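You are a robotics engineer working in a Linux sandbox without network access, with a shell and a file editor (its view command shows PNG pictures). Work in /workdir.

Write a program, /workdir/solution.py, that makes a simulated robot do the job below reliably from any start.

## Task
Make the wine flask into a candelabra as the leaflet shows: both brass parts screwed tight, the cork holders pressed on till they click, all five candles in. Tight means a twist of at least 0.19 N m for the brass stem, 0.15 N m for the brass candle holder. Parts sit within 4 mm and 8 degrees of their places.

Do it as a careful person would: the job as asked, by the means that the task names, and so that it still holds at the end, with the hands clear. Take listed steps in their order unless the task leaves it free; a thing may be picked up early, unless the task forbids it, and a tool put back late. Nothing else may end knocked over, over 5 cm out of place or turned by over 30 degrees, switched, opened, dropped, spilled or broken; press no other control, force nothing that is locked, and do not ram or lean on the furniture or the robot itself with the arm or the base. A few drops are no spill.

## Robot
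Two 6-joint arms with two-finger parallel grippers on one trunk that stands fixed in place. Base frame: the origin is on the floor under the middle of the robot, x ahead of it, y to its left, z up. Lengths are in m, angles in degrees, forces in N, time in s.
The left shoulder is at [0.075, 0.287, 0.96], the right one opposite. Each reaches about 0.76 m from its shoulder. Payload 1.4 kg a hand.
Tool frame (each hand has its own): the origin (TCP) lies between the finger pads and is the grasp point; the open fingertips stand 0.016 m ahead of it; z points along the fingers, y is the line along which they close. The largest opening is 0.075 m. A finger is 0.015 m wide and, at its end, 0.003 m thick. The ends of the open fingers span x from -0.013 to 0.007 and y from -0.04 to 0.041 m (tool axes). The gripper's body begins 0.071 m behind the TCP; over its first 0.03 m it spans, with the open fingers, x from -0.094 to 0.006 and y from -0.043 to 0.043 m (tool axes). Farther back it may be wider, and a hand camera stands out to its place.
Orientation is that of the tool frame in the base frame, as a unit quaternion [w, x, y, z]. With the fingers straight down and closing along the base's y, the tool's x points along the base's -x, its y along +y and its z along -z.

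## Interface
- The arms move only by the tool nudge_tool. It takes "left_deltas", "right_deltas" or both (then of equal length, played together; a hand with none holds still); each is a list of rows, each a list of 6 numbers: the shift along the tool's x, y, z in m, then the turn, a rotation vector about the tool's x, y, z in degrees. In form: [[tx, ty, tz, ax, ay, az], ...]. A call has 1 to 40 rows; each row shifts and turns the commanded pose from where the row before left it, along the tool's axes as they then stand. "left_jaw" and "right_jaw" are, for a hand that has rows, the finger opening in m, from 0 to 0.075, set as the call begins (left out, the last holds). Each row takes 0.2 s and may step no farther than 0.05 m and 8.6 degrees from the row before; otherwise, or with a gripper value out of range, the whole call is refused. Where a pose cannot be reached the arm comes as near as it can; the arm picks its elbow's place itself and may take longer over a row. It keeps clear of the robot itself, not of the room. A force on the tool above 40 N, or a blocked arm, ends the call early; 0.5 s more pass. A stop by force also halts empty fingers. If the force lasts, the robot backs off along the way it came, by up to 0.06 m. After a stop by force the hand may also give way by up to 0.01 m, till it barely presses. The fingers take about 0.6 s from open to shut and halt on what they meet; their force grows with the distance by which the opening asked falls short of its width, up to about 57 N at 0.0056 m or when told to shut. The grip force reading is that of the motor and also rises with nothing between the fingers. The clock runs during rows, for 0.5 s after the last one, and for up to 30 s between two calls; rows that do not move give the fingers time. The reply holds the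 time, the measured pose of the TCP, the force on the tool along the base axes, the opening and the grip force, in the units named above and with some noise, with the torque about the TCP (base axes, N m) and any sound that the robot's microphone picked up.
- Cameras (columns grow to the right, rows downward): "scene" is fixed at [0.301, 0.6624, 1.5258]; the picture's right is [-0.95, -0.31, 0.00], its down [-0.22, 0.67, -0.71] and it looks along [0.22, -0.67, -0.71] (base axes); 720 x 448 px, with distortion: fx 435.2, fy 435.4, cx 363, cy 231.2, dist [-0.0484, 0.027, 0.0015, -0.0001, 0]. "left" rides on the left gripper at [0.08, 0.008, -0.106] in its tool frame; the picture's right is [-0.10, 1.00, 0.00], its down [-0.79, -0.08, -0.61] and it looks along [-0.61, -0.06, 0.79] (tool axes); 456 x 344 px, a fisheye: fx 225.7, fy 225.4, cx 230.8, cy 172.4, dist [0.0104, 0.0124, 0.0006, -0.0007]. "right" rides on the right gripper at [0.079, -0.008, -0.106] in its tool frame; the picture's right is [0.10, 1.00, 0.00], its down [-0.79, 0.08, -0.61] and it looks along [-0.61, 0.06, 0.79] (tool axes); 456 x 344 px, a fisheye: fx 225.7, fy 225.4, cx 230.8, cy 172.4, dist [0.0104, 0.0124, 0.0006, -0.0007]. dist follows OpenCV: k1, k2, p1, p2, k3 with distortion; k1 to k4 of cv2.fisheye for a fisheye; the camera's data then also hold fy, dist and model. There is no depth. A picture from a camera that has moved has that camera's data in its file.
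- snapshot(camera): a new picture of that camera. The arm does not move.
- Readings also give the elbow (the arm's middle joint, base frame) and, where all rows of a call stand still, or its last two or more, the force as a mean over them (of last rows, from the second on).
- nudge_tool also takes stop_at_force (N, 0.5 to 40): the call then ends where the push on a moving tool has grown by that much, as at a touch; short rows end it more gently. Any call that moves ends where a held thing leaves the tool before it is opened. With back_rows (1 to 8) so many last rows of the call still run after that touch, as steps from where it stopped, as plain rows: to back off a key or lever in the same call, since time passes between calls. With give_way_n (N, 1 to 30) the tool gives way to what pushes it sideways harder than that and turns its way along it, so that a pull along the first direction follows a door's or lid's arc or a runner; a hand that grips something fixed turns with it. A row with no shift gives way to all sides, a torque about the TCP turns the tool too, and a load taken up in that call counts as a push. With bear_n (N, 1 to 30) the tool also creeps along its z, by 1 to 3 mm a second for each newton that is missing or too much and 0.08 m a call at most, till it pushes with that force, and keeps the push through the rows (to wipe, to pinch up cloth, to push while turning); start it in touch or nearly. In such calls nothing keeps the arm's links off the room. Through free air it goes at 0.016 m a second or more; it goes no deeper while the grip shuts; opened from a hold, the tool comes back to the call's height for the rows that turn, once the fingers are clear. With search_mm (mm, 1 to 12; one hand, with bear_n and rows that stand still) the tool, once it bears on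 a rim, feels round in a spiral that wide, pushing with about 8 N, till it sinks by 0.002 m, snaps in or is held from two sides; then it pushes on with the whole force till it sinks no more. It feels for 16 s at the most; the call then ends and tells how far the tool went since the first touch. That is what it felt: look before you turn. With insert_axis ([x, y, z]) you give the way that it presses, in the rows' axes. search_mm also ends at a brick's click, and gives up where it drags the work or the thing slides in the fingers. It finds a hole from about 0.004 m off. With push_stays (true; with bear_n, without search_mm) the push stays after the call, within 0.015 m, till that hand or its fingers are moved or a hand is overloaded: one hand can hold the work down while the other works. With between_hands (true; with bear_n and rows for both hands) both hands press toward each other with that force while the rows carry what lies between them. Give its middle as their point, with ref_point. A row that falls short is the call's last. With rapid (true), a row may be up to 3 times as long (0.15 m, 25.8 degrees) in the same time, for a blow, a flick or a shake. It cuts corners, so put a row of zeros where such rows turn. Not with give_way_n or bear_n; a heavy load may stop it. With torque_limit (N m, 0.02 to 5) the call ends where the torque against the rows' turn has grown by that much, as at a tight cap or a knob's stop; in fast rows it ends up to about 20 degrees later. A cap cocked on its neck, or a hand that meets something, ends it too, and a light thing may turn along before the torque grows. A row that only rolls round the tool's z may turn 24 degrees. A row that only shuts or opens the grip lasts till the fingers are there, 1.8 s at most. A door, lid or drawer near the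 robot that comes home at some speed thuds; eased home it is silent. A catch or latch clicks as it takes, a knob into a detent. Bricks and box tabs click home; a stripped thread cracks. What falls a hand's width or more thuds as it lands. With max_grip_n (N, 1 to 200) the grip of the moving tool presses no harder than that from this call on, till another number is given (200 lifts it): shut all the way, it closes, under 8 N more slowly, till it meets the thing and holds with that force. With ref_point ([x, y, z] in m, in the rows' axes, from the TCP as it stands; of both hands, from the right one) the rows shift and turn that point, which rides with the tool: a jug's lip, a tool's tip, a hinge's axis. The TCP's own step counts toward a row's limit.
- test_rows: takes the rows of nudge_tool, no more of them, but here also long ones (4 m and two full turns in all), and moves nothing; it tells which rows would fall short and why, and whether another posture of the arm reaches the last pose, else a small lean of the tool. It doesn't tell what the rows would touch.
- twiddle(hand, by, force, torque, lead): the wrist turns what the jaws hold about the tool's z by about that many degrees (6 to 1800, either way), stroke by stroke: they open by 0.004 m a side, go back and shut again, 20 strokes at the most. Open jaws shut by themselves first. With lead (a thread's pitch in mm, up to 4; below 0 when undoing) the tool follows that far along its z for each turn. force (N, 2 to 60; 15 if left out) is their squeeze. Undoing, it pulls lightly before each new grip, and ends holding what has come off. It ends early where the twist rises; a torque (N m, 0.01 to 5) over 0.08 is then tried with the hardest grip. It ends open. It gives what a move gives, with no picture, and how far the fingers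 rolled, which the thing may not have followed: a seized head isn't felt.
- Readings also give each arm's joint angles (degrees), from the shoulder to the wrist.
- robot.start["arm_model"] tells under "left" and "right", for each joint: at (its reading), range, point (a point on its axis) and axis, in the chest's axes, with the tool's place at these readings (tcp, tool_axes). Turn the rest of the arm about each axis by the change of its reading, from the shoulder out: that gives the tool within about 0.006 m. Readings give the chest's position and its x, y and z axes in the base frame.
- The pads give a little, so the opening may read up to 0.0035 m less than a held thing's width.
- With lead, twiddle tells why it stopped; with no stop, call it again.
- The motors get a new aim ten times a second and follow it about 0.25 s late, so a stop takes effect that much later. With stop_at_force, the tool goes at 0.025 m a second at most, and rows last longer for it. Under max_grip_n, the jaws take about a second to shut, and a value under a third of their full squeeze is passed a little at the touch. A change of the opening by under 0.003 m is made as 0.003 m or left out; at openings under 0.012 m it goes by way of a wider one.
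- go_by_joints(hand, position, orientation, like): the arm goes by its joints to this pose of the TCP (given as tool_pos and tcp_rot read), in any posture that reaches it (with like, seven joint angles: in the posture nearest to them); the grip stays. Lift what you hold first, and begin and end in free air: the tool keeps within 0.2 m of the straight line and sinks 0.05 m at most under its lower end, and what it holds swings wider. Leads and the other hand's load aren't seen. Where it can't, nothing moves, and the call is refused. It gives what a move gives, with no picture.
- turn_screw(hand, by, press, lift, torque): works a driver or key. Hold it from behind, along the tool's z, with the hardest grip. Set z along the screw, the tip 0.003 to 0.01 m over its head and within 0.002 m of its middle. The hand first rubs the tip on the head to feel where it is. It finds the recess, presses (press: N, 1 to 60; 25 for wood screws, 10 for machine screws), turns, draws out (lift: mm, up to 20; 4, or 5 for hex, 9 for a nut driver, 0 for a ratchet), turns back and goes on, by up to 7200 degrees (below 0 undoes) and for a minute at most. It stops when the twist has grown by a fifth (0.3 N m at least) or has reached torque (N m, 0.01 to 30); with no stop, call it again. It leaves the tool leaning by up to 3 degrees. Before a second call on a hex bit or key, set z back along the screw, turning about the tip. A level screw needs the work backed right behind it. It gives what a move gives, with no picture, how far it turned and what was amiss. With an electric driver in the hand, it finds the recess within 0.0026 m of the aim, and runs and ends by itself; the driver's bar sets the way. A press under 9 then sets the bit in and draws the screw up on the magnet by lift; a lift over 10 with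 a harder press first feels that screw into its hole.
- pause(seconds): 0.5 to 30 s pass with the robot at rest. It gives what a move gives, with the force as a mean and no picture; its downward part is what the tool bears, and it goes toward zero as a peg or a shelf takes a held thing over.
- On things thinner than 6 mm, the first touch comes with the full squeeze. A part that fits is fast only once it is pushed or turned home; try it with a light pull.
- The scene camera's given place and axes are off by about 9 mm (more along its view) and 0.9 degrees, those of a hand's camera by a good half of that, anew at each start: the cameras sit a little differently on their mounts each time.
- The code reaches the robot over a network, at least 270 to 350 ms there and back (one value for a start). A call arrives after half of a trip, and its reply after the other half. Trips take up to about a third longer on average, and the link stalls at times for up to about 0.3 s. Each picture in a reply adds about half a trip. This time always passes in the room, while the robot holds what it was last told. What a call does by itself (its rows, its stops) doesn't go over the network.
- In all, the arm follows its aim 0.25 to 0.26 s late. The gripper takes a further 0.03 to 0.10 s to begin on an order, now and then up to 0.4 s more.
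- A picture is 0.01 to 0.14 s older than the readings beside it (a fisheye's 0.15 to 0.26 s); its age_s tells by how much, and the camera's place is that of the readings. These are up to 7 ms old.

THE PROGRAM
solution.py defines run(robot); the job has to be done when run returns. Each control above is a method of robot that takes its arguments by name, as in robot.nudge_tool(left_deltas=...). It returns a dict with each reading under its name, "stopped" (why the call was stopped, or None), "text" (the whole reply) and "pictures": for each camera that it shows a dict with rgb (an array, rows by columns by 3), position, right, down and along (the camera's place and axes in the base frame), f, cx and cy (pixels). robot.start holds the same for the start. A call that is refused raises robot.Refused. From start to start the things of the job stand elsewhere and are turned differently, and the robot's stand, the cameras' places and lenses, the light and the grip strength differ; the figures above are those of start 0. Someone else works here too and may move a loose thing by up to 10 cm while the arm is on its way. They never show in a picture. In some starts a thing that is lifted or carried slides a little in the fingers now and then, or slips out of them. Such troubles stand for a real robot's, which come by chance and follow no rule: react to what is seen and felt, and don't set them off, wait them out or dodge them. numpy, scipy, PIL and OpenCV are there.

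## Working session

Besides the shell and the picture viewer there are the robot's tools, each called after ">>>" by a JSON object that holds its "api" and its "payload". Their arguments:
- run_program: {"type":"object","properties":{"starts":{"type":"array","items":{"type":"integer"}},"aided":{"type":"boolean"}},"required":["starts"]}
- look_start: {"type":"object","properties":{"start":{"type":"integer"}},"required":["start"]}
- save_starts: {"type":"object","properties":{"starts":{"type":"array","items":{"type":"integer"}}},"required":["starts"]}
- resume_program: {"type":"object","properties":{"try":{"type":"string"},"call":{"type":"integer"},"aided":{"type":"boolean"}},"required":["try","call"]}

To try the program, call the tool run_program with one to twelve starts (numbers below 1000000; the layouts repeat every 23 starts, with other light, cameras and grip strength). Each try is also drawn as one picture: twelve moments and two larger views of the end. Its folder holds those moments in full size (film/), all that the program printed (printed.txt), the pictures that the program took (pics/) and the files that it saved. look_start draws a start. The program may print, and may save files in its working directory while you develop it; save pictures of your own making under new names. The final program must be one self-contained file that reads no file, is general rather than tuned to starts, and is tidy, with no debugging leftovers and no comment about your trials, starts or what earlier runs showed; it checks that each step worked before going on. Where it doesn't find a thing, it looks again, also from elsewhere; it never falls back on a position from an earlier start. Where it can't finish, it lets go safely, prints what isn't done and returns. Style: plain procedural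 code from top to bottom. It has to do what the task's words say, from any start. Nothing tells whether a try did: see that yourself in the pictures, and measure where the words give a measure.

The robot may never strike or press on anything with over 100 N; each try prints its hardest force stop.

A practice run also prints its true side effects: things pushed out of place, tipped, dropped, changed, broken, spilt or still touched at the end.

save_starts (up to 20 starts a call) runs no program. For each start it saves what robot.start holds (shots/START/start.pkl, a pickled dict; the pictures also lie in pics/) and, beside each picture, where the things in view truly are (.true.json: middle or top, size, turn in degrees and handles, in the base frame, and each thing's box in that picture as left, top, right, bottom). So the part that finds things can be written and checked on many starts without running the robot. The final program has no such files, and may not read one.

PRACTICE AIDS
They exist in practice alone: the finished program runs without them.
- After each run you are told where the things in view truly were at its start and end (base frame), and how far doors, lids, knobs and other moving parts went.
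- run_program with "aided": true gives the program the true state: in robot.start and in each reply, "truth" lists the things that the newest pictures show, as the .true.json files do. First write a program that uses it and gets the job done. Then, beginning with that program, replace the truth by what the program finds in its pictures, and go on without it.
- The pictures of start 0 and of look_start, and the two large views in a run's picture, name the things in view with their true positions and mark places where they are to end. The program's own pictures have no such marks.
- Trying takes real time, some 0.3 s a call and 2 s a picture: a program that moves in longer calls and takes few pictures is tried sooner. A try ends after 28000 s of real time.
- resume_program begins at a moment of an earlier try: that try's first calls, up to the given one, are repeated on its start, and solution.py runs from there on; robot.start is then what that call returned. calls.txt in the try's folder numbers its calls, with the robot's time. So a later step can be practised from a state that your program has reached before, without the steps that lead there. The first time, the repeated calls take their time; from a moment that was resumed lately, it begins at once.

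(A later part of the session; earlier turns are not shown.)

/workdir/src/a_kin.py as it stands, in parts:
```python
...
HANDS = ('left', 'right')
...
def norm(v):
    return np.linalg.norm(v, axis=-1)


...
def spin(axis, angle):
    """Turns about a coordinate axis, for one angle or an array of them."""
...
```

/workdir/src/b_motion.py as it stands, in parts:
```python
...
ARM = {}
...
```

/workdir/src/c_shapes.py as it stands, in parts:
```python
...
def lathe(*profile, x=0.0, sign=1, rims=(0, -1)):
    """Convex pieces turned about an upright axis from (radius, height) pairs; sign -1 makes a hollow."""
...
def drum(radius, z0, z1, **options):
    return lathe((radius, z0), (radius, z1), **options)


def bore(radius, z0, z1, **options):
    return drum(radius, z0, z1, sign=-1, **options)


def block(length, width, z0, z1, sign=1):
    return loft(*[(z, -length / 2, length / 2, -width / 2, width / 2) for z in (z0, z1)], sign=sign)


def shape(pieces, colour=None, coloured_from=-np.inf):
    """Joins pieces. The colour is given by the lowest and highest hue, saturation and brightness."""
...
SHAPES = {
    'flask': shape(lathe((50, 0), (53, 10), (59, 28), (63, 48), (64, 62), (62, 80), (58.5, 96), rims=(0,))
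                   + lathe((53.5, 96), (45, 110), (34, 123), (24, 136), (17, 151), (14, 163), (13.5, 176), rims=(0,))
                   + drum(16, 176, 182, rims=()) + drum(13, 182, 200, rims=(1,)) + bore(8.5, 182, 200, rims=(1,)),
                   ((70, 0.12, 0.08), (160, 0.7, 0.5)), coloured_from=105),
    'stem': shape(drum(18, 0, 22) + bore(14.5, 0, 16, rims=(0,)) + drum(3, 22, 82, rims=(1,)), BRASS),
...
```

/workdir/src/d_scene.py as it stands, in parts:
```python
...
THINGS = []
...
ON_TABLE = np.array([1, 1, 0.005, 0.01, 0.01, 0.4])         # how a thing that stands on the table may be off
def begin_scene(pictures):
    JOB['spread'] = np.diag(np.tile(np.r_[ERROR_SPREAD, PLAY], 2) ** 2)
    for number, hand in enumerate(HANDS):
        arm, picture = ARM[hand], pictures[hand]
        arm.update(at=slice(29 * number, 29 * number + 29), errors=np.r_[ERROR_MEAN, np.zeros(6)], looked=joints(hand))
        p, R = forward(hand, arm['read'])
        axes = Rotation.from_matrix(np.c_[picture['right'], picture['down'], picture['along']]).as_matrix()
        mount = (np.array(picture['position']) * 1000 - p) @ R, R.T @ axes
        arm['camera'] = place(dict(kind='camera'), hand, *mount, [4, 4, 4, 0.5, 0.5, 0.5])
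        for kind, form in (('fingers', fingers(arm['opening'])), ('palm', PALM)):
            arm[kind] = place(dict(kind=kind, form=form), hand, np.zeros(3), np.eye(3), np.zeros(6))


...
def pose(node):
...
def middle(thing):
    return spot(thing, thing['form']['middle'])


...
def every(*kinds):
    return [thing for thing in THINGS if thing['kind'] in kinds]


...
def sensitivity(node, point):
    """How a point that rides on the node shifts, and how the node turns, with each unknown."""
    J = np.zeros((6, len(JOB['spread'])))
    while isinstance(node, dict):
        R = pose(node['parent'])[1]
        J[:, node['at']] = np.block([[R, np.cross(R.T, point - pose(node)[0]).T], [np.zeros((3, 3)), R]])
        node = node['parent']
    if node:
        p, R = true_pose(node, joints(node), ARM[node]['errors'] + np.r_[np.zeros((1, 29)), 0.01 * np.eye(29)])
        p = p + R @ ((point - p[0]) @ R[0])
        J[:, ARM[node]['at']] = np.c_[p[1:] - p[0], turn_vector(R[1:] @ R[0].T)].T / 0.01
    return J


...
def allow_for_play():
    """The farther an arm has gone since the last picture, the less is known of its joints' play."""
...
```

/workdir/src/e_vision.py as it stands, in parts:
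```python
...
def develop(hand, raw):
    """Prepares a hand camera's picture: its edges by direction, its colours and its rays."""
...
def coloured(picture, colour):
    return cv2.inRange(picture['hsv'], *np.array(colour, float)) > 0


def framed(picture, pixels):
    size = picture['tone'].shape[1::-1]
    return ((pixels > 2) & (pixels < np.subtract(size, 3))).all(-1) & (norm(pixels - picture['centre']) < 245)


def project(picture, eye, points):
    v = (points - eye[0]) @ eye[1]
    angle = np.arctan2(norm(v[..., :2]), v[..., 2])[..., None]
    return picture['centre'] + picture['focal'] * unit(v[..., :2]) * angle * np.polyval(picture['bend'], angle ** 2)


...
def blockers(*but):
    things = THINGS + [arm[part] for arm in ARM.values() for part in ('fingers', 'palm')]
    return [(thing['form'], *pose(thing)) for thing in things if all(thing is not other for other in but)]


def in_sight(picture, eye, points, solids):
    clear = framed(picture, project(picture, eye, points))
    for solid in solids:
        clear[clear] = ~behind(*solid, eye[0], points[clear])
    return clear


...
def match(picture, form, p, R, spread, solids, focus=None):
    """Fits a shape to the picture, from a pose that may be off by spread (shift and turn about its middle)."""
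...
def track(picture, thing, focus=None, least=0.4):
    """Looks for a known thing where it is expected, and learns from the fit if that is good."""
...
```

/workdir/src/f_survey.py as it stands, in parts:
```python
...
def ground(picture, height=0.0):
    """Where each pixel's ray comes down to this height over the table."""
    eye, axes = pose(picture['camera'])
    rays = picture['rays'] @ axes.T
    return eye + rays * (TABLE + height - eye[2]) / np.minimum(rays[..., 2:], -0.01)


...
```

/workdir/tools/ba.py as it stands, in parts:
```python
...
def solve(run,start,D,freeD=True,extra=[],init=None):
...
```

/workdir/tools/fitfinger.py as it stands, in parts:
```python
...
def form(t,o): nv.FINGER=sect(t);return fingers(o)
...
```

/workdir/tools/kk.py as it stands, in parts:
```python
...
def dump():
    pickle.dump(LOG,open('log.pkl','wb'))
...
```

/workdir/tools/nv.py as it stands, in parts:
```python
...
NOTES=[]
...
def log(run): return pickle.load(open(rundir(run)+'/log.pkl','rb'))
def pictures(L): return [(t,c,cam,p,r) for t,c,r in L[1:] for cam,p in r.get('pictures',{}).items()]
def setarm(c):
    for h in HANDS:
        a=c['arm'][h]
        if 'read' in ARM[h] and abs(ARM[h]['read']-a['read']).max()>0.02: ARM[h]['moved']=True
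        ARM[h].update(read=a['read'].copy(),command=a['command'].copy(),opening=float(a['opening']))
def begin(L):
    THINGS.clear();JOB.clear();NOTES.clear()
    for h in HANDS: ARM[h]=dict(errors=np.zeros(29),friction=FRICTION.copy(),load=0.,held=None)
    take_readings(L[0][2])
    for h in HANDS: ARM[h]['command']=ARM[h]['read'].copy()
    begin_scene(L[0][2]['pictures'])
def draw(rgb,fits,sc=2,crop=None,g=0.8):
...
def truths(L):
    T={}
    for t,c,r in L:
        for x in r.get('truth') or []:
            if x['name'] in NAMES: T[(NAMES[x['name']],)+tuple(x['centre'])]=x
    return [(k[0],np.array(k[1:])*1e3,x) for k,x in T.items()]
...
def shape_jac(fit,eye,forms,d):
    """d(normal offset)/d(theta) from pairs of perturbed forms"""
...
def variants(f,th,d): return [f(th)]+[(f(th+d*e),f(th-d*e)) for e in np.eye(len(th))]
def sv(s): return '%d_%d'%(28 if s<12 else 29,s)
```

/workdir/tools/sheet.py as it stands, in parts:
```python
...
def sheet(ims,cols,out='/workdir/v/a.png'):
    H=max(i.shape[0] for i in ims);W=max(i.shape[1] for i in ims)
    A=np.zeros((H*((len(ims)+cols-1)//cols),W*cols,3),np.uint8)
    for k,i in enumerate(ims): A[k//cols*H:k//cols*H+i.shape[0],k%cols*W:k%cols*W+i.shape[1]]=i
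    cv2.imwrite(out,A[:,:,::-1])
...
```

View /workdir/v/a.png

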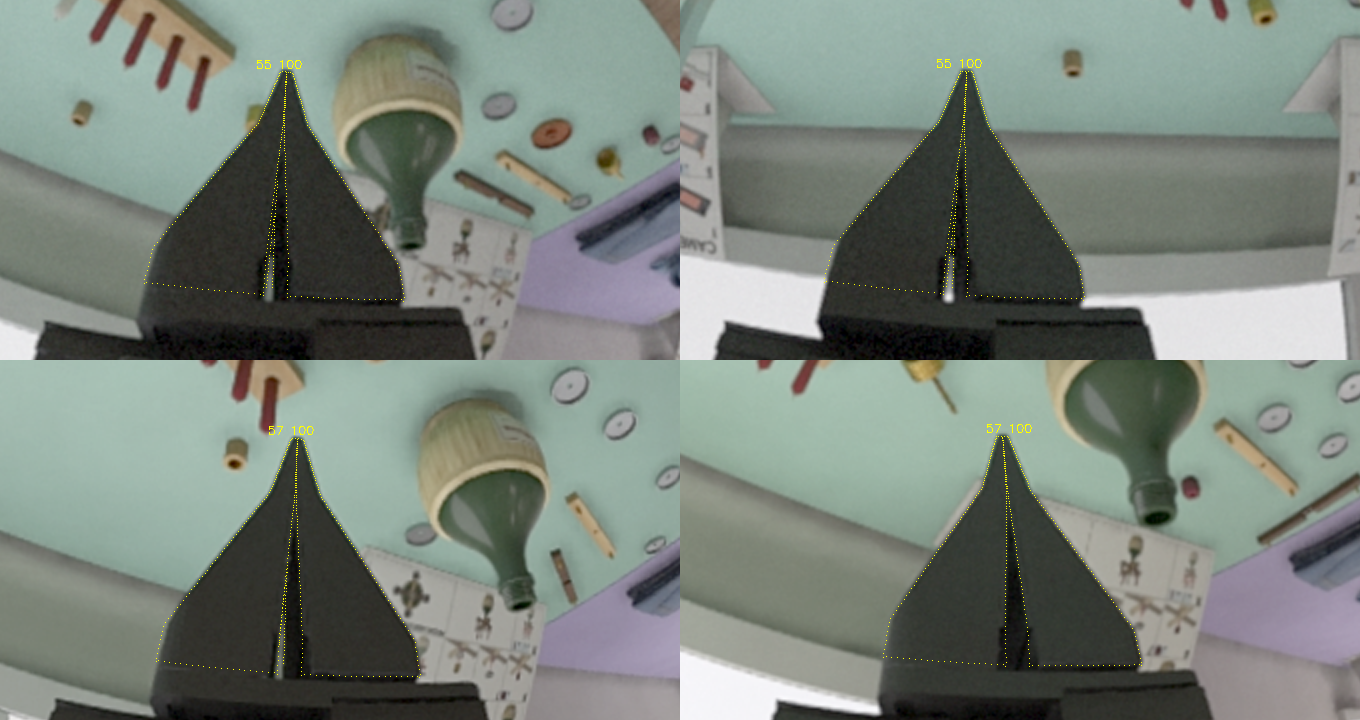

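```bash
cd /workdir && sed -i 's/^FINGER = .*/FINGER = (-60, -97, 8.4, 2.1, 23), (-52.7, -59.5, 8.9, 2, 22.9), (-11, -26.5, 7.9, 0.1, 6.2), (16, -6.7, 7, 0, 1.7)/' src/c_shapes.py && sed -i 's/\[4, 4, 4, 0.5, 0.5, 0.5\]/[5, 3.5, 5, 0.45, 0.45, 0.45]/' src/d_scene.py && cat > tools/calib.py <<'E'
from nv import *
import nv
def truth_things(L):
    seen=[]
    for k,p,x in truths(L):
        if any(norm(p-s)<3 for s in seen): continue
        seen.append(p)
        f=SHAPES[k];R=spin(2,x['yaw'])
        if k=='stem': nv.STEM=x;continue
        add(k,None,np.r_[p[:2],745 if k in('red','white') else 740],R,ON_TABLE*[.4,.4,1,1,1,1])
def calibrated(s,passes=2):
    L=log(sv(s));begin(L);truth_things(L);P=[x for x in pictures(L) if x[2]!='scene']
    pics=[dict(develop(h,p),rgb=p['rgb'],c=c,k=k,s=s) for k,(t,c,h,p,r) in enumerate(P)]
    for n in range(passes):
        NOTES.clear()
        for k in [4,3,0,1,2,5,6,11,10,7,8,9,12,13]:
            pic=pics[k];setarm(pic['c']);allow_for_play();track(pic,ARM[pic['hand']]['fingers'],least=.45)
            for kind in ('pan','pale','dark','dish','bead','holder','red','white'):
                for t in sorted(every(kind),key=lambda t:norm(middle(t)-pose(pic['camera'])[0])): track(pic,t,least=.5)
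            pic['eye']=pose(pic['camera'])
    return L,pics
if __name__=='__main__':
    D={}
    for s in eval(sys.argv[1]):
        L,pics=calibrated(s)
        F=[f for p,t,f in NOTES if f['shown']>.7 and norm(f['p']-p['eye'][0])<500]
        print(s,' '.join('%s %d/%d %.0f'%(k[:4],sum(f['good'] for f in F if f['kind']==k),sum(f['kind']==k for f in F),100*np.mean([f['score'] for f in F if f['kind']==k] or [0])) for k in ('fingers','pan','pale','dark','dish','bead','holder','red','white')))
        pickle.dump(dict(eyes=[p['eye'] for p in pics],things=[(t['kind'],t['p'],t['R']) for t in THINGS],errors=[ARM[h]['errors'] for h in HANDS],stem=nv.STEM),open('v/cal%d.pkl'%s,'wb'))
E
(./py tools/calib.py "range(0,23,2)" > v/o1 & ./py tools/calib.py "range(1,23,2)" > v/o2; wait); cat v/o1 v/o2
```

```text
0 fing 0/0 0 pan 1/5 25 pale 3/4 64 dark 0/2 36 dish 5/25 28 bead 1/6 21 hold 1/5 38 red 0/14 33 whit 0/4 7
2 fing 0/0 0 pan 0/5 13 pale 0/4 38 dark 0/1 42 dish 0/22 17 bead 0/5 13 hold 0/2 6 red 0/18 16 whit 0/4 2
4 fing 0/0 0 pan 0/5 12 pale 2/5 47 dark 0/4 26 dish 3/19 23 bead 0/6 9 hold 0/5 6 red 0/15 53 whit 2/3 39
6 fing 0/0 0 pan 1/3 45 pale 5/7 59 dark 0/1 42 dish 17/26 51 bead 2/3 58 hold 0/1 49 red 0/19 44 whit 2/4 53
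8 fing 0/0 0 pan 0/2 9 pale 1/5 33 dark 0/2 28 dish 0/19 12 bead 0/3 23 hold 0/5 14 red 2/13 35 whit 0/4 15
10 fing 0/0 0 pan 1/4 20 pale 1/4 43 dark 1/6 36 dish 6/24 28 bead 1/6 18 hold 2/6 35 red 0/21 31 whit 0/5 40
12 fing 0/0 0 pan 0/6 26 pale 2/5 38 dark 1/4 43 dish 6/17 39 bead 2/6 42 hold 0/3 33 red 0/20 39 whit 2/4 60
14 fing 0/0 0 pan 0/2 21 pale 4/6 51 dark 4/4 61 dish 21/25 57 bead 0/3 6 hold 0/0 0 red 0/17 18 whit 0/4 21
16 fing 0/0 0 pan 0/4 15 pale 0/5 32 dark 0/4 29 dish 5/24 22 bead 2/5 33 hold 2/4 48 red 5/24 52 whit 6/6 58
18 fing 0/0 0 pan 1/4 38 pale 4/5 65 dark 3/3 57 dish 19/22 60 bead 6/7 63 hold 3/6 45 red 6/14 48 whit 1/2 55
20 fing 0/0 0 pan 4/6 43 pale 4/4 63 dark 0/2 48 dish 9/23 38 bead 5/7 56 hold 0/4 24 red 6/19 60 whit 0/5 27
22 fing 0/0 0 pan 0/5 30 pale 2/5 50 dark 1/4 50 dish 6/20 42 bead 3/5 54 hold 0/2 13 red 1/21 42 whit 0/6 27
1 fing 0/0 0 pan 0/5 13 pale 0/5 31 dark 0/2 25 dish 0/18 11 bead 0/7 23 hold 2/2 82 red 6/15 56 whit 1/3 43
3 fing 0/0 0 pan 0/3 9 pale 1/5 36 dark 0/4 19 dish 0/15 13 bead 0/5 4 hold 0/6 7 red 5/20 52 whit 1/5 29
5 fing 0/0 0 pan 1/4 25 pale 3/5 49 dark 3/6 41 dish 7/22 36 bead 3/6 45 hold 2/2 73 red 16/20 61 whit 4/4 60
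7 fing 0/0 0 pan 2/8 36 pale 0/2 24 dark 0/4 38 dish 1/22 16 bead 2/4 47 hold 2/4 53 red 8/21 49 whit 2/5 45
9 fing 0/0 0 pan 2/6 44 pale 1/1 66 dark 3/4 52 dish 12/25 45 bead 1/4 25 hold 1/5 27 red 0/4 15 whit 0/1 28
11 fing 0/0 0 pan 0/4 32 pale 0/5 36 dark 0/4 30 dish 1/28 24 bead 1/6 36 hold 0/5 34 red 2/18 42 whit 2/2 59
13 fing 0/0 0 pan 3/5 43 pale 4/5 61 dark 2/2 58 dish 13/18 59 bead 0/1 8 hold 2/5 31 red 0/20 25 whit 0/3 30
15 fing 0/0 0 pan 0/4 41 pale 5/6 57 dark 1/3 47 dish 15/20 55 bead 5/7 52 hold 0/2 66 red 8/16 57 whit 4/4 62
17 fing 0/0 0 pan 2/4 40 pale 1/3 52 dark 1/4 45 dish 7/26 34 bead 2/5 32 hold 0/3 24 red 5/13 45 whit 0/3 41
19 fing 0/0 0 pan 0/5 11 pale 1/4 43 dark 0/4 34 dish 2/25 16 bead 0/2 20 hold 0/6 20 red 0/15 29 whit 0/4 27
21 fing 0/0 0 pan 0/1 25 pale 1/3 48 dark 0/5 17 dish 2/22 15 bead 0/5 20 hold 0/4 25 red 0/13 36 whit 0/1 42
```

```bash
cd /workdir && cat > tools/s2.py <<'E'
from calib import *
L,pics=calibrated(int(sys.argv[1]),1)
for p,t,f in NOTES:
    if p['k']==4 and f['shown']: print(f['kind'],'%.2f %.2f %.2f %.1f'%(f['shown'],f['score'],f['colour'],f['surprise']),f['good'],f['change'],np.sqrt(np.diag(f['spread']))[:6])
sheet([draw(pics[k]['rgb'],[f for p,t,f in NOTES if p is pics[k]],2,(0,0,456,230)) for k in (4,11)],1)
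E
./py tools/s2.py 2
```

```text
fingers 0.41 0.73 1.00 1.7 True [ 2.72 -0.01  3.5  -0.24  0.03  0.05 -0.29] [36.72 67.5  57.31  0.46  0.46  0.46]
pan 1.00 0.52 0.90 7.7 True [  5.08 -15.39 -18.14   2.25  -1.15  -0.5   -0.64] [27.2  33.84 17.67  2.82  3.04  3.34]
pale 0.61 0.28 0.68 10.3 False [ -0.08   6.05 -15.42   2.3   -1.08  -1.79  -0.2 ] [7.82 7.6  6.72 1.6  1.26 3.07]
dark 0.67 0.21 0.44 41.2 False [ 19.03 -33.47 -11.68   5.54  -0.8  -14.19   0.6 ] [ 6.69 13.14  6.39  1.6   1.27  3.07]
dish 1.00 0.11 0.03 1.3 False [11.45 -5.9  10.34  0.52 -0.93  1.56  0.14] [16.56  6.88 10.71  1.81  1.52  3.19]
dish 1.00 0.07 0.47 5.7 False [-19.28  -4.26   0.01  -0.89   0.91  -4.32   0.15] [9.13 1.88 7.31 1.84 1.56 3.21]
dish 1.00 0.76 1.00 25.5 True [ -1.49  -7.09 -42.34   1.    -0.33   0.8   -0.6 ] [18.64  8.47 14.06  1.87  1.59  3.22]
dish 1.00 0.05 0.00 1.1 False [1.47 1.29 0.93 0.37 0.19 0.02 0.13] [3.53 2.58 6.2  1.76 1.58 2.21]
dish 1.00 0.19 0.00 2.7 False [ 0.09  1.34  3.99  0.87 -0.1   0.07  0.35] [1.41 2.04 3.44 1.79 1.61 2.23]
bead 1.00 0.03 0.00 0.1 False [-0.17  0.16  0.17 -0.22  0.21  0.02  0.05] [1.13 1.11 1.47 2.09 1.94 2.48]
red 1.00 0.23 0.00 7.0 False [-15.39  -4.17  21.71  -0.01  -0.09  -1.97  -0.01] [5.95 1.83 9.64 1.49 1.26 2.  ]
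red 1.00 0.38 0.40 14.1 False [-15.19  -3.15  27.81  -0.37   0.74  -1.86  -0.84] [ 6.27  1.74 10.15  1.49  1.27  2.  ]
red 1.00 0.39 0.28 10.5 False [-17.82  -3.71  22.89  -0.3    0.26  -1.85  -0.51] [ 6.6   1.67 10.67  1.5   1.28  2.01]
white 1.00 0.39 0.05 14.6 False [-19.94  -3.27  33.76   0.1    0.34  -2.42  -0.79] [ 6.93  1.6  11.2   1.51  1.29  2.02]
```

View /workdir/v/a.png

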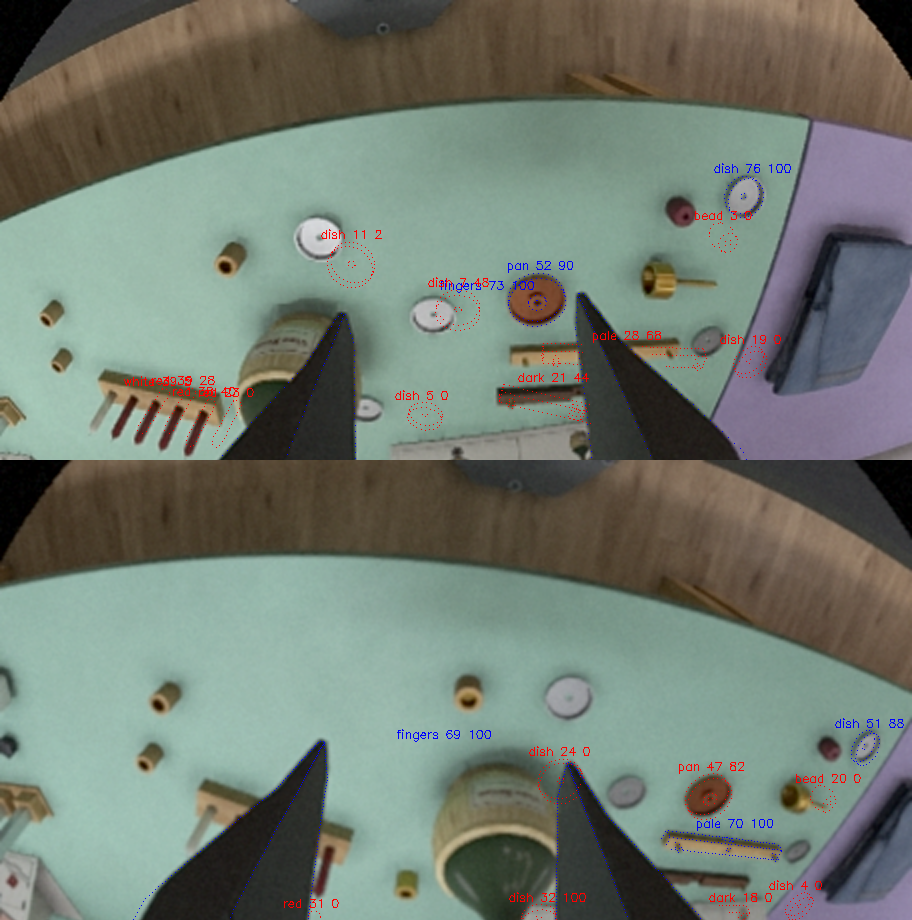

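```bash
cd /workdir && python3 - <<'E'
s=open('src/d_scene.py').read()
s=s.replace("""        J[:, node['at']] = np.block([[R, np.cross(R.T, point - pose(node)[0]).T], [np.zeros((3, 3)), R]])
""","""        lever = np.radians(np.cross(R.T, point - pose(node)[0]).T)
        J[:, node['at']] = np.block([[R, lever], [np.zeros((3, 3)), R]])
""")
open('src/d_scene.py','w').write(s)
E
sed -i "s/if f\['shown'\]>.7 and/if f['shown']>(.3 if f['kind']=='fingers' else .7) and/" tools/calib.py
(./py tools/calib.py "range(0,23,2)" > v/o1 & ./py tools/calib.py "range(1,23,2)" > v/o2; wait); cat v/o1 v/o2
```

```text
0 fing 14/14 63 pan 4/4 58 pale 5/5 74 dark 0/0 0 dish 28/28 65 bead 6/6 75 hold 5/5 69 red 10/18 50 whit 3/4 56
2 fing 13/14 60 pan 5/6 54 pale 4/4 71 dark 4/4 60 dish 22/24 61 bead 4/4 75 hold 0/1 44 red 0/17 39 whit 3/5 54
4 fing 12/14 59 pan 2/6 48 pale 4/4 67 dark 5/5 57 dish 20/20 64 bead 5/7 59 hold 4/4 64 red 0/19 41 whit 2/4 52
6 fing 12/14 57 pan 1/3 46 pale 5/6 68 dark 0/0 0 dish 26/26 65 bead 3/3 70 hold 0/1 49 red 1/19 44 whit 5/5 57
8 fing 12/14 61 pan 1/4 38 pale 4/4 73 dark 3/3 65 dish 22/22 66 bead 4/4 75 hold 6/6 68 red 8/19 50 whit 5/5 56
10 fing 11/14 57 pan 1/4 50 pale 4/4 66 dark 1/6 48 dish 22/23 60 bead 4/6 52 hold 1/5 44 red 0/19 36 whit 3/5 52
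12 fing 12/14 57 pan 5/7 50 pale 6/6 67 dark 4/4 56 dish 19/19 64 bead 5/6 65 hold 2/3 58 red 0/22 41 whit 4/4 58
14 fing 14/14 63 pan 0/3 27 pale 6/6 71 dark 4/4 61 dish 28/28 66 bead 3/3 71 hold 0/0 0 red 17/20 54 whit 4/5 60
16 fing 10/14 48 pan 2/4 57 pale 5/5 64 dark 2/4 51 dish 24/25 62 bead 4/4 64 hold 0/4 46 red 6/23 52 whit 6/6 60
18 fing 14/14 63 pan 1/4 48 pale 5/5 68 dark 3/3 56 dish 21/21 67 bead 7/7 74 hold 6/6 67 red 11/11 60 whit 1/2 58
20 fing 14/14 60 pan 4/7 44 pale 6/6 65 dark 2/3 50 dish 22/23 62 bead 6/7 60 hold 4/4 66 red 10/20 56 whit 4/5 58
22 fing 14/14 62 pan 4/5 55 pale 4/5 66 dark 4/4 61 dish 21/21 67 bead 6/6 73 hold 2/2 69 red 21/21 66 whit 6/6 64
1 fing 13/14 61 pan 4/5 51 pale 3/3 71 dark 2/2 59 dish 19/19 64 bead 4/6 49 hold 2/2 70 red 16/16 61 whit 3/3 61
3 fing 14/14 62 pan 3/3 57 pale 4/4 73 dark 5/5 65 dish 13/13 66 bead 4/4 73 hold 5/5 65 red 15/21 57 whit 5/5 59
5 fing 12/14 59 pan 4/4 58 pale 5/5 69 dark 6/6 58 dish 20/21 64 bead 5/6 71 hold 2/2 73 red 17/19 64 whit 4/4 61
7 fing 14/14 60 pan 2/7 40 pale 2/2 65 dark 1/4 48 dish 22/22 63 bead 4/5 64 hold 4/4 63 red 19/22 58 whit 5/5 61
9 fing 12/14 56 pan 4/7 47 pale 1/1 66 dark 4/4 55 dish 26/26 64 bead 4/6 57 hold 1/5 44 red 0/6 22 whit 0/1 49
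11 fing 12/14 59 pan 3/5 51 pale 5/5 67 dark 3/4 53 dish 22/26 59 bead 4/4 63 hold 4/5 52 red 0/18 37 whit 1/2 51
13 fing 10/14 48 pan 4/6 49 pale 4/4 74 dark 2/3 55 dish 21/21 66 bead 0/3 37 hold 4/5 61 red 1/20 35 whit 1/5 49
15 fing 13/14 60 pan 3/4 51 pale 6/6 62 dark 3/3 54 dish 19/20 61 bead 5/7 58 hold 2/2 72 red 12/16 57 whit 4/4 58
17 fing 14/14 62 pan 3/5 51 pale 4/4 74 dark 4/4 59 dish 25/26 65 bead 5/5 72 hold 3/3 59 red 14/14 69 whit 2/3 57
19 fing 13/14 59 pan 3/4 56 pale 3/3 67 dark 0/4 45 dish 23/24 61 bead 1/2 65 hold 5/6 56 red 1/12 46 whit 1/4 48
21 fing 14/14 62 pan 0/1 48 pale 4/4 69 dark 5/5 59 dish 26/26 64 bead 6/6 69 hold 4/4 69 red 14/14 56 whit 1/1 55
```

```bash
cd /workdir && cat >> tools/nv.py <<'E'
def load(s,ks=range(14)):
    """survey pictures with truth-calibrated fixed cameras"""
    L=log(sv(s));begin(L);C=pickle.load(open('/workdir/v/cal%d.pkl'%s,'rb'));P=[x for x in pictures(L) if x[2]!='scene']
    for k,p,R in C['things']+C.get('more',[]): add(k,None,p,R,ON_TABLE*.3)
    for h,e in zip(HANDS,C['errors']): ARM[h]['errors']=e.copy()
    for k in ks:
        t,c,h,p,r=P[k];setarm(c);allow_for_play()
        pic=dict(develop(h,p),rgb=p['rgb'],c=c,k=k,s=s,eye=C['eyes'][k],C=C);pic['camera']=dict(parent=None,p=pic['eye'][0],R=pic['eye'][1]);yield pic
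def zoom(pic,f,size=150,mark=True,text=None):
    lo,hi=f['pixels'].min(0),f['pixels'].max(0);c=(lo+hi)/2;sc=size/((hi-lo).max()+12)
    M=np.array([[sc,0,size/2-sc*c[0]],[0,sc,size/2-sc*c[1]]]);im=cv2.warpAffine((255*(pic['rgb']/255)**.75).astype(np.uint8),M,(size,size),flags=cv2.INTER_CUBIC)
    if mark:
        for x,y in ((f['pixels']-c)*sc+size/2).round().astype(int): im[y,x]=(0,255,255)
    cv2.putText(im,text or '%s.%s %.0f %.0f'%(pic.get('s',''),pic['k'],100*f['score'],100*f['colour']),(2,10),0,.38,(0,0,255));return im
E
cat > tools/s3.py <<'E'
from nv import *
H={};Z={};rng=np.random.default_rng(1)
for s in range(23):
    for pic in load(s,(0,3,4,5,7,9,10,11,12)):
        for t in THINGS:
            if norm(t['p']-pic['eye'][0])>520: continue
            f=match(pic,t['form'],t['p'],t['R'],np.diag([1,1,1,.3,.3,.5])**2,blockers(t))
            if f['shown']>.9 and f['score']>.3:
                x,y=f['core'].round().astype(int).T;H.setdefault(t['kind'],[]).append(pic['hsv'][y,x]);Z.setdefault(t['kind'],[]).append((f['score'],zoom(pic,f)))
for k,v in H.items():
    m=np.array([np.median(a,0) for a in v]);a=np.concatenate(v)
    print(k,len(v),'med',*[np.percentile(m[:,i],[2,50,98]) for i in range(3)],'all',*[np.percentile(a[:,i],[4,96]) for i in range(3)])
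ims=[]
for k in ('pan','red','dark','holder','bead','dish'):
    z=sorted(Z[k],key=lambda a:a[0]);ims+=[z[int(q*(len(z)-1))][1] for q in (0,.03,.06,.1,.2,.4,.6,.8,1)]
sheet(ims,9)
E
./py tools/s3.py
```

```text
pale 65 med [34.75 36.62 39.39] [0.39 0.45 0.49] [0.83 1.   1.11] all [34.1  45.47] [0.38 0.58] [0.47 1.15]
bead 89 med [-8.97 -3.94  0.8 ] [0.23 0.4  0.51] [0.31 0.41 0.61] all [-9.65 45.85] [0.17 0.55] [0.23 0.64]
dish 403 med [ 76.7  189.54 232.23] [0.01 0.03 0.06] [0.61 0.98 1.54] all [ 65.45 234.7 ] [0.01 0.08] [0.59 1.51]
pan 76 med [18.76 20.09 30.29] [0.38 0.63 0.69] [0.52 0.86 1.51] all [17.57 43.69] [0.33 0.73] [0.43 1.39]
dark 47 med [23.07 25.65 28.6 ] [0.29 0.42 0.47] [0.35 0.43 0.54] all [21.02 65.31] [0.25 0.52] [0.2  0.56]
holder 73 med [41.91 46.03 55.56] [0.59 0.63 0.67] [0.53 0.65 1.24] all [32.91 68.33] [0.46 0.88] [0.32 1.27]
red 326 med [ 5.22  8.85 13.48] [0.56 0.63 0.69] [0.33 0.4  0.45] all [-0.93 32.71] [0.42 0.81] [0.28 0.89]
white 75 med [52.25 65.33 75.2 ] [0.15 0.17 0.21] [0.57 0.72 0.84] all [34.34 93.21] [0.12 0.45] [0.48 0.93]
cork 48 med [35.96 40.05 51.52] [0.34 0.48 0.64] [0.46 0.57 1.05] all [30.68 61.31] [0.31 0.84] [0.3 1.1]
```

View /workdir/v/a.png

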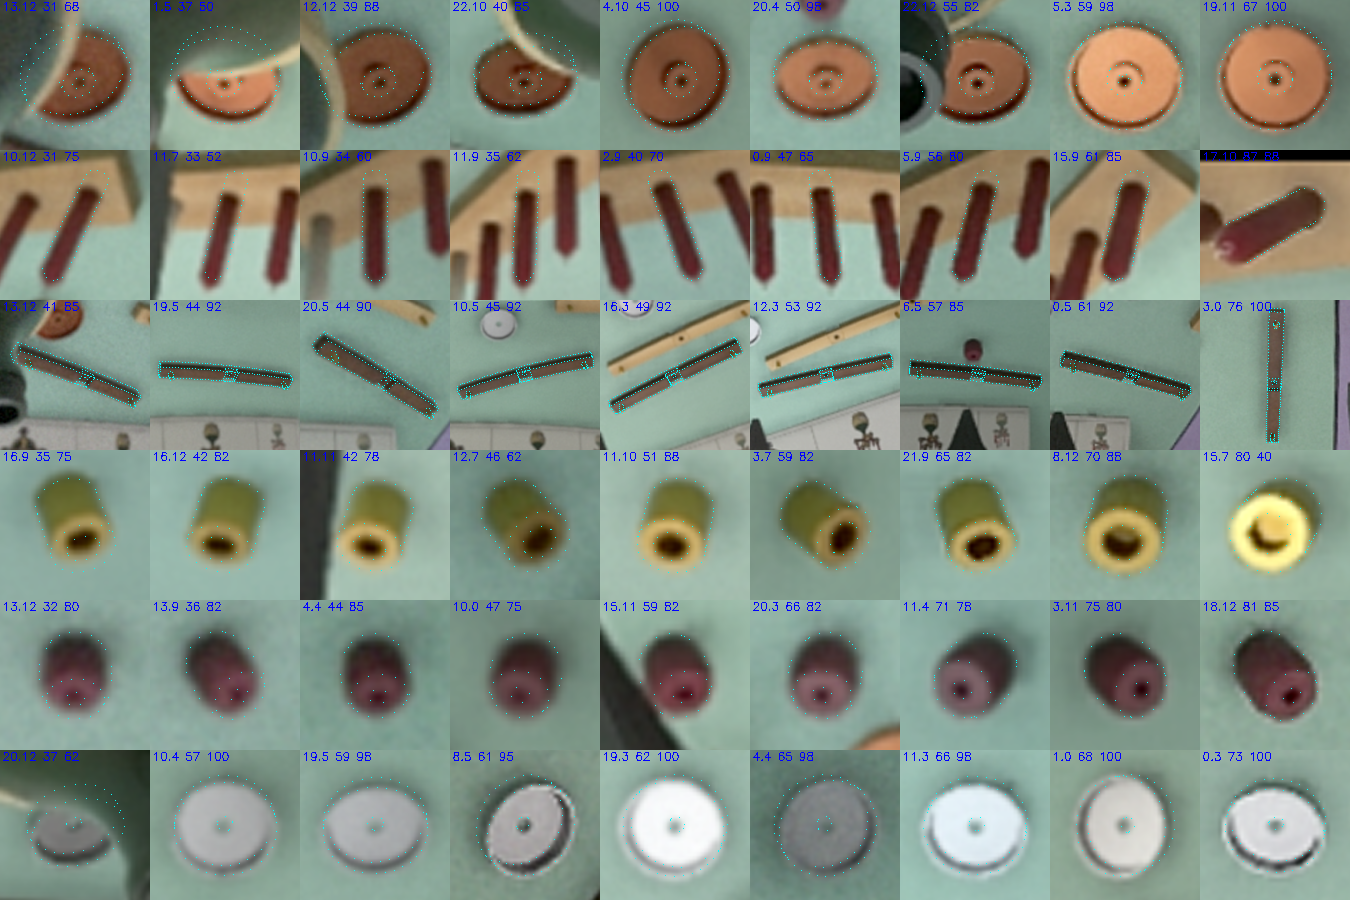

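```bash
cd /workdir && cat > tools/s4.py <<'E'
from nv import *
# flask, rack, cork and stem poses for every survey
def fuse(pics,form,p,R,sp,n=3):
    for it in range(n):
        W=np.diag(1/(ON_TABLE*sp)**2);g=np.zeros(6);sc=[]
        for pic in pics:
            if norm(p-pic['eye'][0])>550: continue
            f=match(pic,form,p,R,np.diag(ON_TABLE*sp+[0,0,.5,0,0,0])**2,pic['solids'])
            if f['shown']>.6:
                sc.append(f['score']);N=np.diag([.7,.7,.7,.2,.2,.2,.4])**2;K=np.linalg.inv(np.eye(7)+f['weight']@N)*f['score']**2
                W+=(K@f['weight'])[:6,:6];g+=(K@f['pull'])[:6]
        d=np.linalg.solve(W,g);c=p+R@form['middle']+d[:3];R=spin(2,d[5])@R;p=c-R@form['middle'];sp=max(sp/2.5,1.5)
    return p,R,np.mean(sc)
if __name__=='__main__':
  Z=[];H=[]
  for s in range(23):
    pics=[dict(p,solids=blockers(*THINGS)) for p in load(s,(3,4,6,10,11,7,9,5,12))];C=pics[0]['C']
    c=np.array([t['p'] for t in every('red','white')]);w=every('white')[0]
    best=[]
    for pic in pics[:5]:
        m=coloured(pic,((90,.1,.1),(160,.6,.42)))&pic['framed'];G=ground(pic,125)
        m&=(G[...,0]>330)&(G[...,0]<680)&(abs(G[...,1]+100)<200);m[m]=in_sight(pic,pic['eye'],G[m],pic['solids'])
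        n,lab,st,_=cv2.connectedComponentsWithStats(cv2.morphologyEx(np.uint8(m),cv2.MORPH_OPEN,np.ones((7,7))))
        for l in range(1,n):
            if st[l,4]<500: continue
            f=match(pic,SHAPES['flask'],np.r_[G[lab==l].mean(0)[:2],740],np.eye(3),np.diag(ON_TABLE*15)**2,pic['solids'])
            if f['shown']>.7: best.append((f['score'],f,pic))
    _,f,pic=max(best,key=lambda a:a[0]);p,R,sc=fuse(pics,SHAPES['flask'],f['p'],np.eye(3),4,2);Z.append(zoom(pic,f,220))
    x,y=f['core'].round().astype(int).T;H.append(pic['hsv'][y,x])
    st=C['stem'];form=SHAPES['stem'];cs=np.array(st['centre'])*1e3
    S=[fuse(pics,form,cs-R@form['middle'],R,2,1) for R in spin(2,st['yaw']+np.array([0,180]))@spin(1,90)];k=int(S[1][2]>S[0][2])
    print(s,len(c),p.round(),sc.round(2),'stem',k,S[k][2].round(2),end=' | ')
    C['more']=[('flask',p,np.eye(3)),('rack',np.r_[c.mean(0)[:2],740],w['R']),('stem',*S[k][:2])];pickle.dump(C,open('v/cal%d.pkl'%s,'wb'))
  print(np.percentile(np.concatenate(H),[3,10,50,90,97],axis=0).T);sheet(Z[:18],6)
E
./py tools/s4.py
```

```text
0 5 [ 565. -151.  740.] 0.6 stem 0 0.58 | 1 5 [416.  -0. 740.] 0.51 stem 0 0.56 | 2 5 [516. -51. 740.] 0.56 stem 0 0.56 | 3 5 [465. -50. 740.] 0.53 stem 0 0.49 | 4 5 [ 416. -101.  740.] 0.56 stem 0 0.5 | 5 5 [ 415. -150.  740.] 0.51 stem 0 0.66 | 6 5 [ 516. -101.  740.] 0.53 stem 0 0.53 | 7 5 [ 414. -101.  740.] 0.52 stem 0 0.54 | 8 5 [515.  -1. 740.] 0.54 stem 0 0.58 | 9 5 [ 516. -101.  740.] 0.49 stem 0 0.55 | 10 5 [ 416. -101.  740.] 0.51 stem 0 0.46 | 11 5 [ 467. -100.  740.] 0.55 stem 0 0.56 | 12 5 [465. -51. 740.] 0.51 stem 0 0.54 | 13 5 [465. -52. 740.] 0.5 stem 0 0.54 | 14 5 [ 515. -101.  740.] 0.55 stem 0 0.49 | 15 5 [ 465. -150.  740.] 0.51 stem 0 0.5 | 16 5 [465. -51. 740.] 0.52 stem 0 0.56 | 17 5 [ 465.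 -150.  740.] 0.54 stem 0 0.59 | Traceback (most recent call last):
  File "/workdir/tools/s4.py", line 28, in <module>
    _,f,pic=max(best,key=lambda a:a[0]);p,R,sc=fuse(pics,SHAPES['flask'],f['p'],np.eye(3),4,2);Z.append(zoom(pic,f,220))
            ~~~^^^^^^^^^^^^^^^^^^^^^^^^
ValueError: max() iterable argument is empty
```

View /workdir/v/a.png

```text
The path /workdir/v/a.png does not exist. Please provide a valid path.
```

```bash
cd /workdir && sed -i "s/if f\['shown'\]>.7: best/if f['shown']>.4: best/; s/for s in range(23):/for s in range(17,23):/; s/(160,.6,.42)/(175,.6,.42)/" tools/s4.py && ./py tools/s4.py
```

```text
17 5 [ 465. -150.  740.] 0.54 stem 0 0.59 | 18 5 [ 515. -151.  740.] 0.55 stem 0 0.61 | 19 5 [466. -50. 740.] 0.49 stem 0 0.49 | 20 5 [465.  -0. 740.] 0.53 stem 0 0.54 | 21 5 [ 466. -100.  740.] 0.53 stem 0 0.62 | 22 5 [ 415. -100.  740.] 0.56 stem 0 0.57 | [[ 86.58  91.09 102.84 112.77 129.86]
 [  0.1    0.14   0.27   0.36   0.38]
 [  0.2    0.24   0.31   0.44   0.58]]
```

View /workdir/v/a.png

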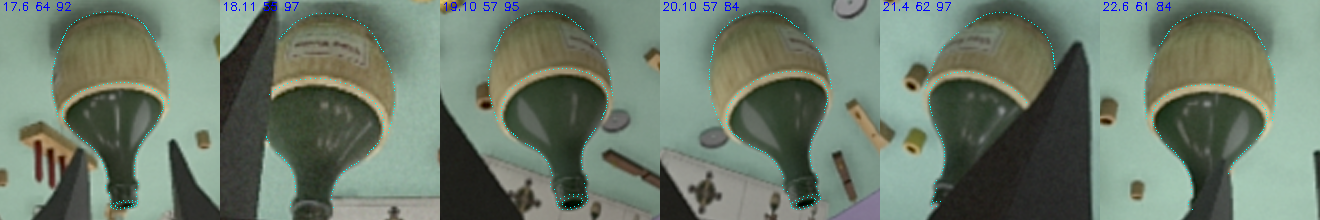

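```bash
cd /workdir && cat > tools/fitshape.py <<'E'
from nv import *
C0=((-90,0,0),(270,1,9))
def F_flask(t): return shape(lathe((t[0],0),(t[1],12),(t[2],28),(t[3],46),(t[4],62),(t[5],80),(t[6],t[7]),rims=(0,))+lathe((t[8],t[7]),(t[9],110),(t[10],123),(t[11],136),(t[12],151),(t[13],163),(t[14],176),rims=(0,))+drum(t[15],176,182,rims=())+drum(t[16],182,t[17],rims=(1,))+bore(t[18],182,t[17],rims=(1,)),C0)
M=dict(flask=(F_flask,[50,53.5,59,63,64,62,58.5,96,53.5,45,34,24,17,14,13.5,16,13,200,8.5]),
rack=(lambda t:shape(block(t[0],t[1],0,t[2]),C0),[190,40,24]),
pan=(lambda t:shape(drum(t[0],0,t[1])+bore(t[2],t[3],t[1],rims=(0,))+drum(t[4],t[3],t[5],rims=(1,))+bore(t[6],0,t[5]),C0),[29,10.4,27.6,2.5,8,10.4,3.3]),
dish=(lambda t:shape(drum(t[0],0,t[1])+bore(t[2],t[3],t[1],rims=(0,))+bore(t[4],0,t[3],rims=(1,)),C0),[22,9,20.4,2,3.4]),
bead=(lambda t:shape(lathe((t[0],0),(t[1],6),(t[1],18),(t[0],t[2]))+bore(t[3],0,t[2]),C0),[10.4,13,24,3.4]),
holder=(lambda t:shape(drum(t[0],0,t[1])+bore(t[2],12,t[1],rims=(1,)),C0),[14,28,7.2]),
cork=(lambda t:shape(drum(t[0],0,t[1])+bore(t[2],12,t[1],rims=(1,)),C0),[12,28,7.2]),
red=(lambda t:shape(lathe((t[0],0),(t[1],t[2]),(1.5,t[3]),rims=(0,)),C0),[6.5,6.5,71,79]),
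stem=(lambda t:shape(drum(t[0],t[1],t[2])+bore(14.5,t[1],16,rims=(0,))+drum(t[3],t[2],t[4],rims=(1,)),C0),[18,0,22,3,82]),
)
def fit_shape(kind,obs,its=5,d=.3,sg=2.5):
    f,th0=M[kind];th0=np.array(th0,float);th=th0.copy()
    for it in range(its):
        F=variants(f,th,d);H=np.eye(len(th))/sg**2;g=(th0-th)/sg**2;out=[]
        for pic,p,R,sp,solids in obs:
            fit=match(pic,F[0],p,R,sp,solids)
            if fit['shown']<.5 or fit['score']<.25: continue
            J=np.c_[fit['J'],shape_jac(fit,pic['eye'][0],F,d)];w=fit['weights']
            A=J.T*w@J;b=J.T*w@(fit['offset']+fit['J']@fit['change']);A[:7,:7]+=np.linalg.inv(fit['spread']);Ai=np.linalg.inv(A[:7,:7])
            H+=A[7:,7:]-A[7:,:7]@Ai@A[:7,7:];g+=b[7:]-A[7:,:7]@Ai@b[:7];out.append((pic,fit))
        th+=np.clip(np.linalg.solve(H,g),-2,2)
    print(kind,len(out),'score %.3f'%np.mean([f['score'] for p,f in out]),'bias %.2f'%np.mean([f['change'][6] for p,f in out]),th.round(1).tolist(),'+-',np.sqrt(np.diag(np.linalg.inv(H))).max().round(2))
    return out
def slim(pic): return dict(pic,rays=None,edges=pic['edges'].astype(np.float16))
if __name__=='__main__':
    O={}
    for s in range(0,23):
        for pic in load(s,(4,6,7,9,11,12) if s%2 else (0,3,5,10)):
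            pic=slim(pic)
            for t in THINGS:
                if t['kind']=='flask': t['p'][:2]=np.round((t['p'][:2]-[15,0])/50)*50+[15,0]
            for t in THINGS:
                if norm(t['p']-pic['eye'][0])<480 and framed(pic,project(pic,pic['eye'],middle(t))): O.setdefault(t['kind'],[]).append((pic,t['p'],t['R'],np.diag([.6,.6,.5,.15,.15,.5])**2,blockers(t)))
    ims=[]
    for k in sys.argv[1:]:
        out=fit_shape(k,O[k][::len(O[k])//60+1]);out.sort(key=lambda a:norm(a[1]['p']-a[0]['eye'][0])-200*a[1]['shown']);ims+=[zoom(p,f,300) for p,f in out[:2] if k in('flask','rack','pan','stem')]
    sheet(ims,4)
E
time ./py tools/fitshape.py flask rack pan dish bead holder cork red stem
```

```text
flask 53 score 0.626 bias -0.16 [49.7, 53.5, 57.5, 62.8, 63.1, 61.0, 58.5, 92.1, 54.0, 47.0, 34.1, 22.6, 15.4, 12.9, 12.2, 15.2, 12.7, 198.7, 8.3] +- 2.5
rack 34 score 0.790 bias -0.32 [184.4, 42.9, 18.4] +- 0.26
pan 35 score 0.602 bias -0.84 [27.4, 5.5, 26.3, 1.6, 7.4, 9.7, 1.3] +- 0.63
dish 48 score 0.729 bias -0.66 [20.4, 7.5, 17.4, 5.0, 1.9] +- 0.25
bead 46 score 0.787 bias -0.00 [10.1, 11.9, 22.7, 2.4] +- 0.18
holder 35 score 0.645 bias -1.20 [12.1, 26.2, 5.5] +- 0.21
cork 22 score 0.617 bias 0.23 [11.3, 25.7, 6.0] +- 0.31
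red 42 score 0.593 bias -1.58 [4.5, 4.5, 73.5, 79.5] +- 2.4
stem 41 score 0.664 bias -0.89 [16.2, 1.5, 22.8, 1.5, 81.0] +- 0.25
real	0m40.173s
user	0m39.664s
sys	0m0.615s
```

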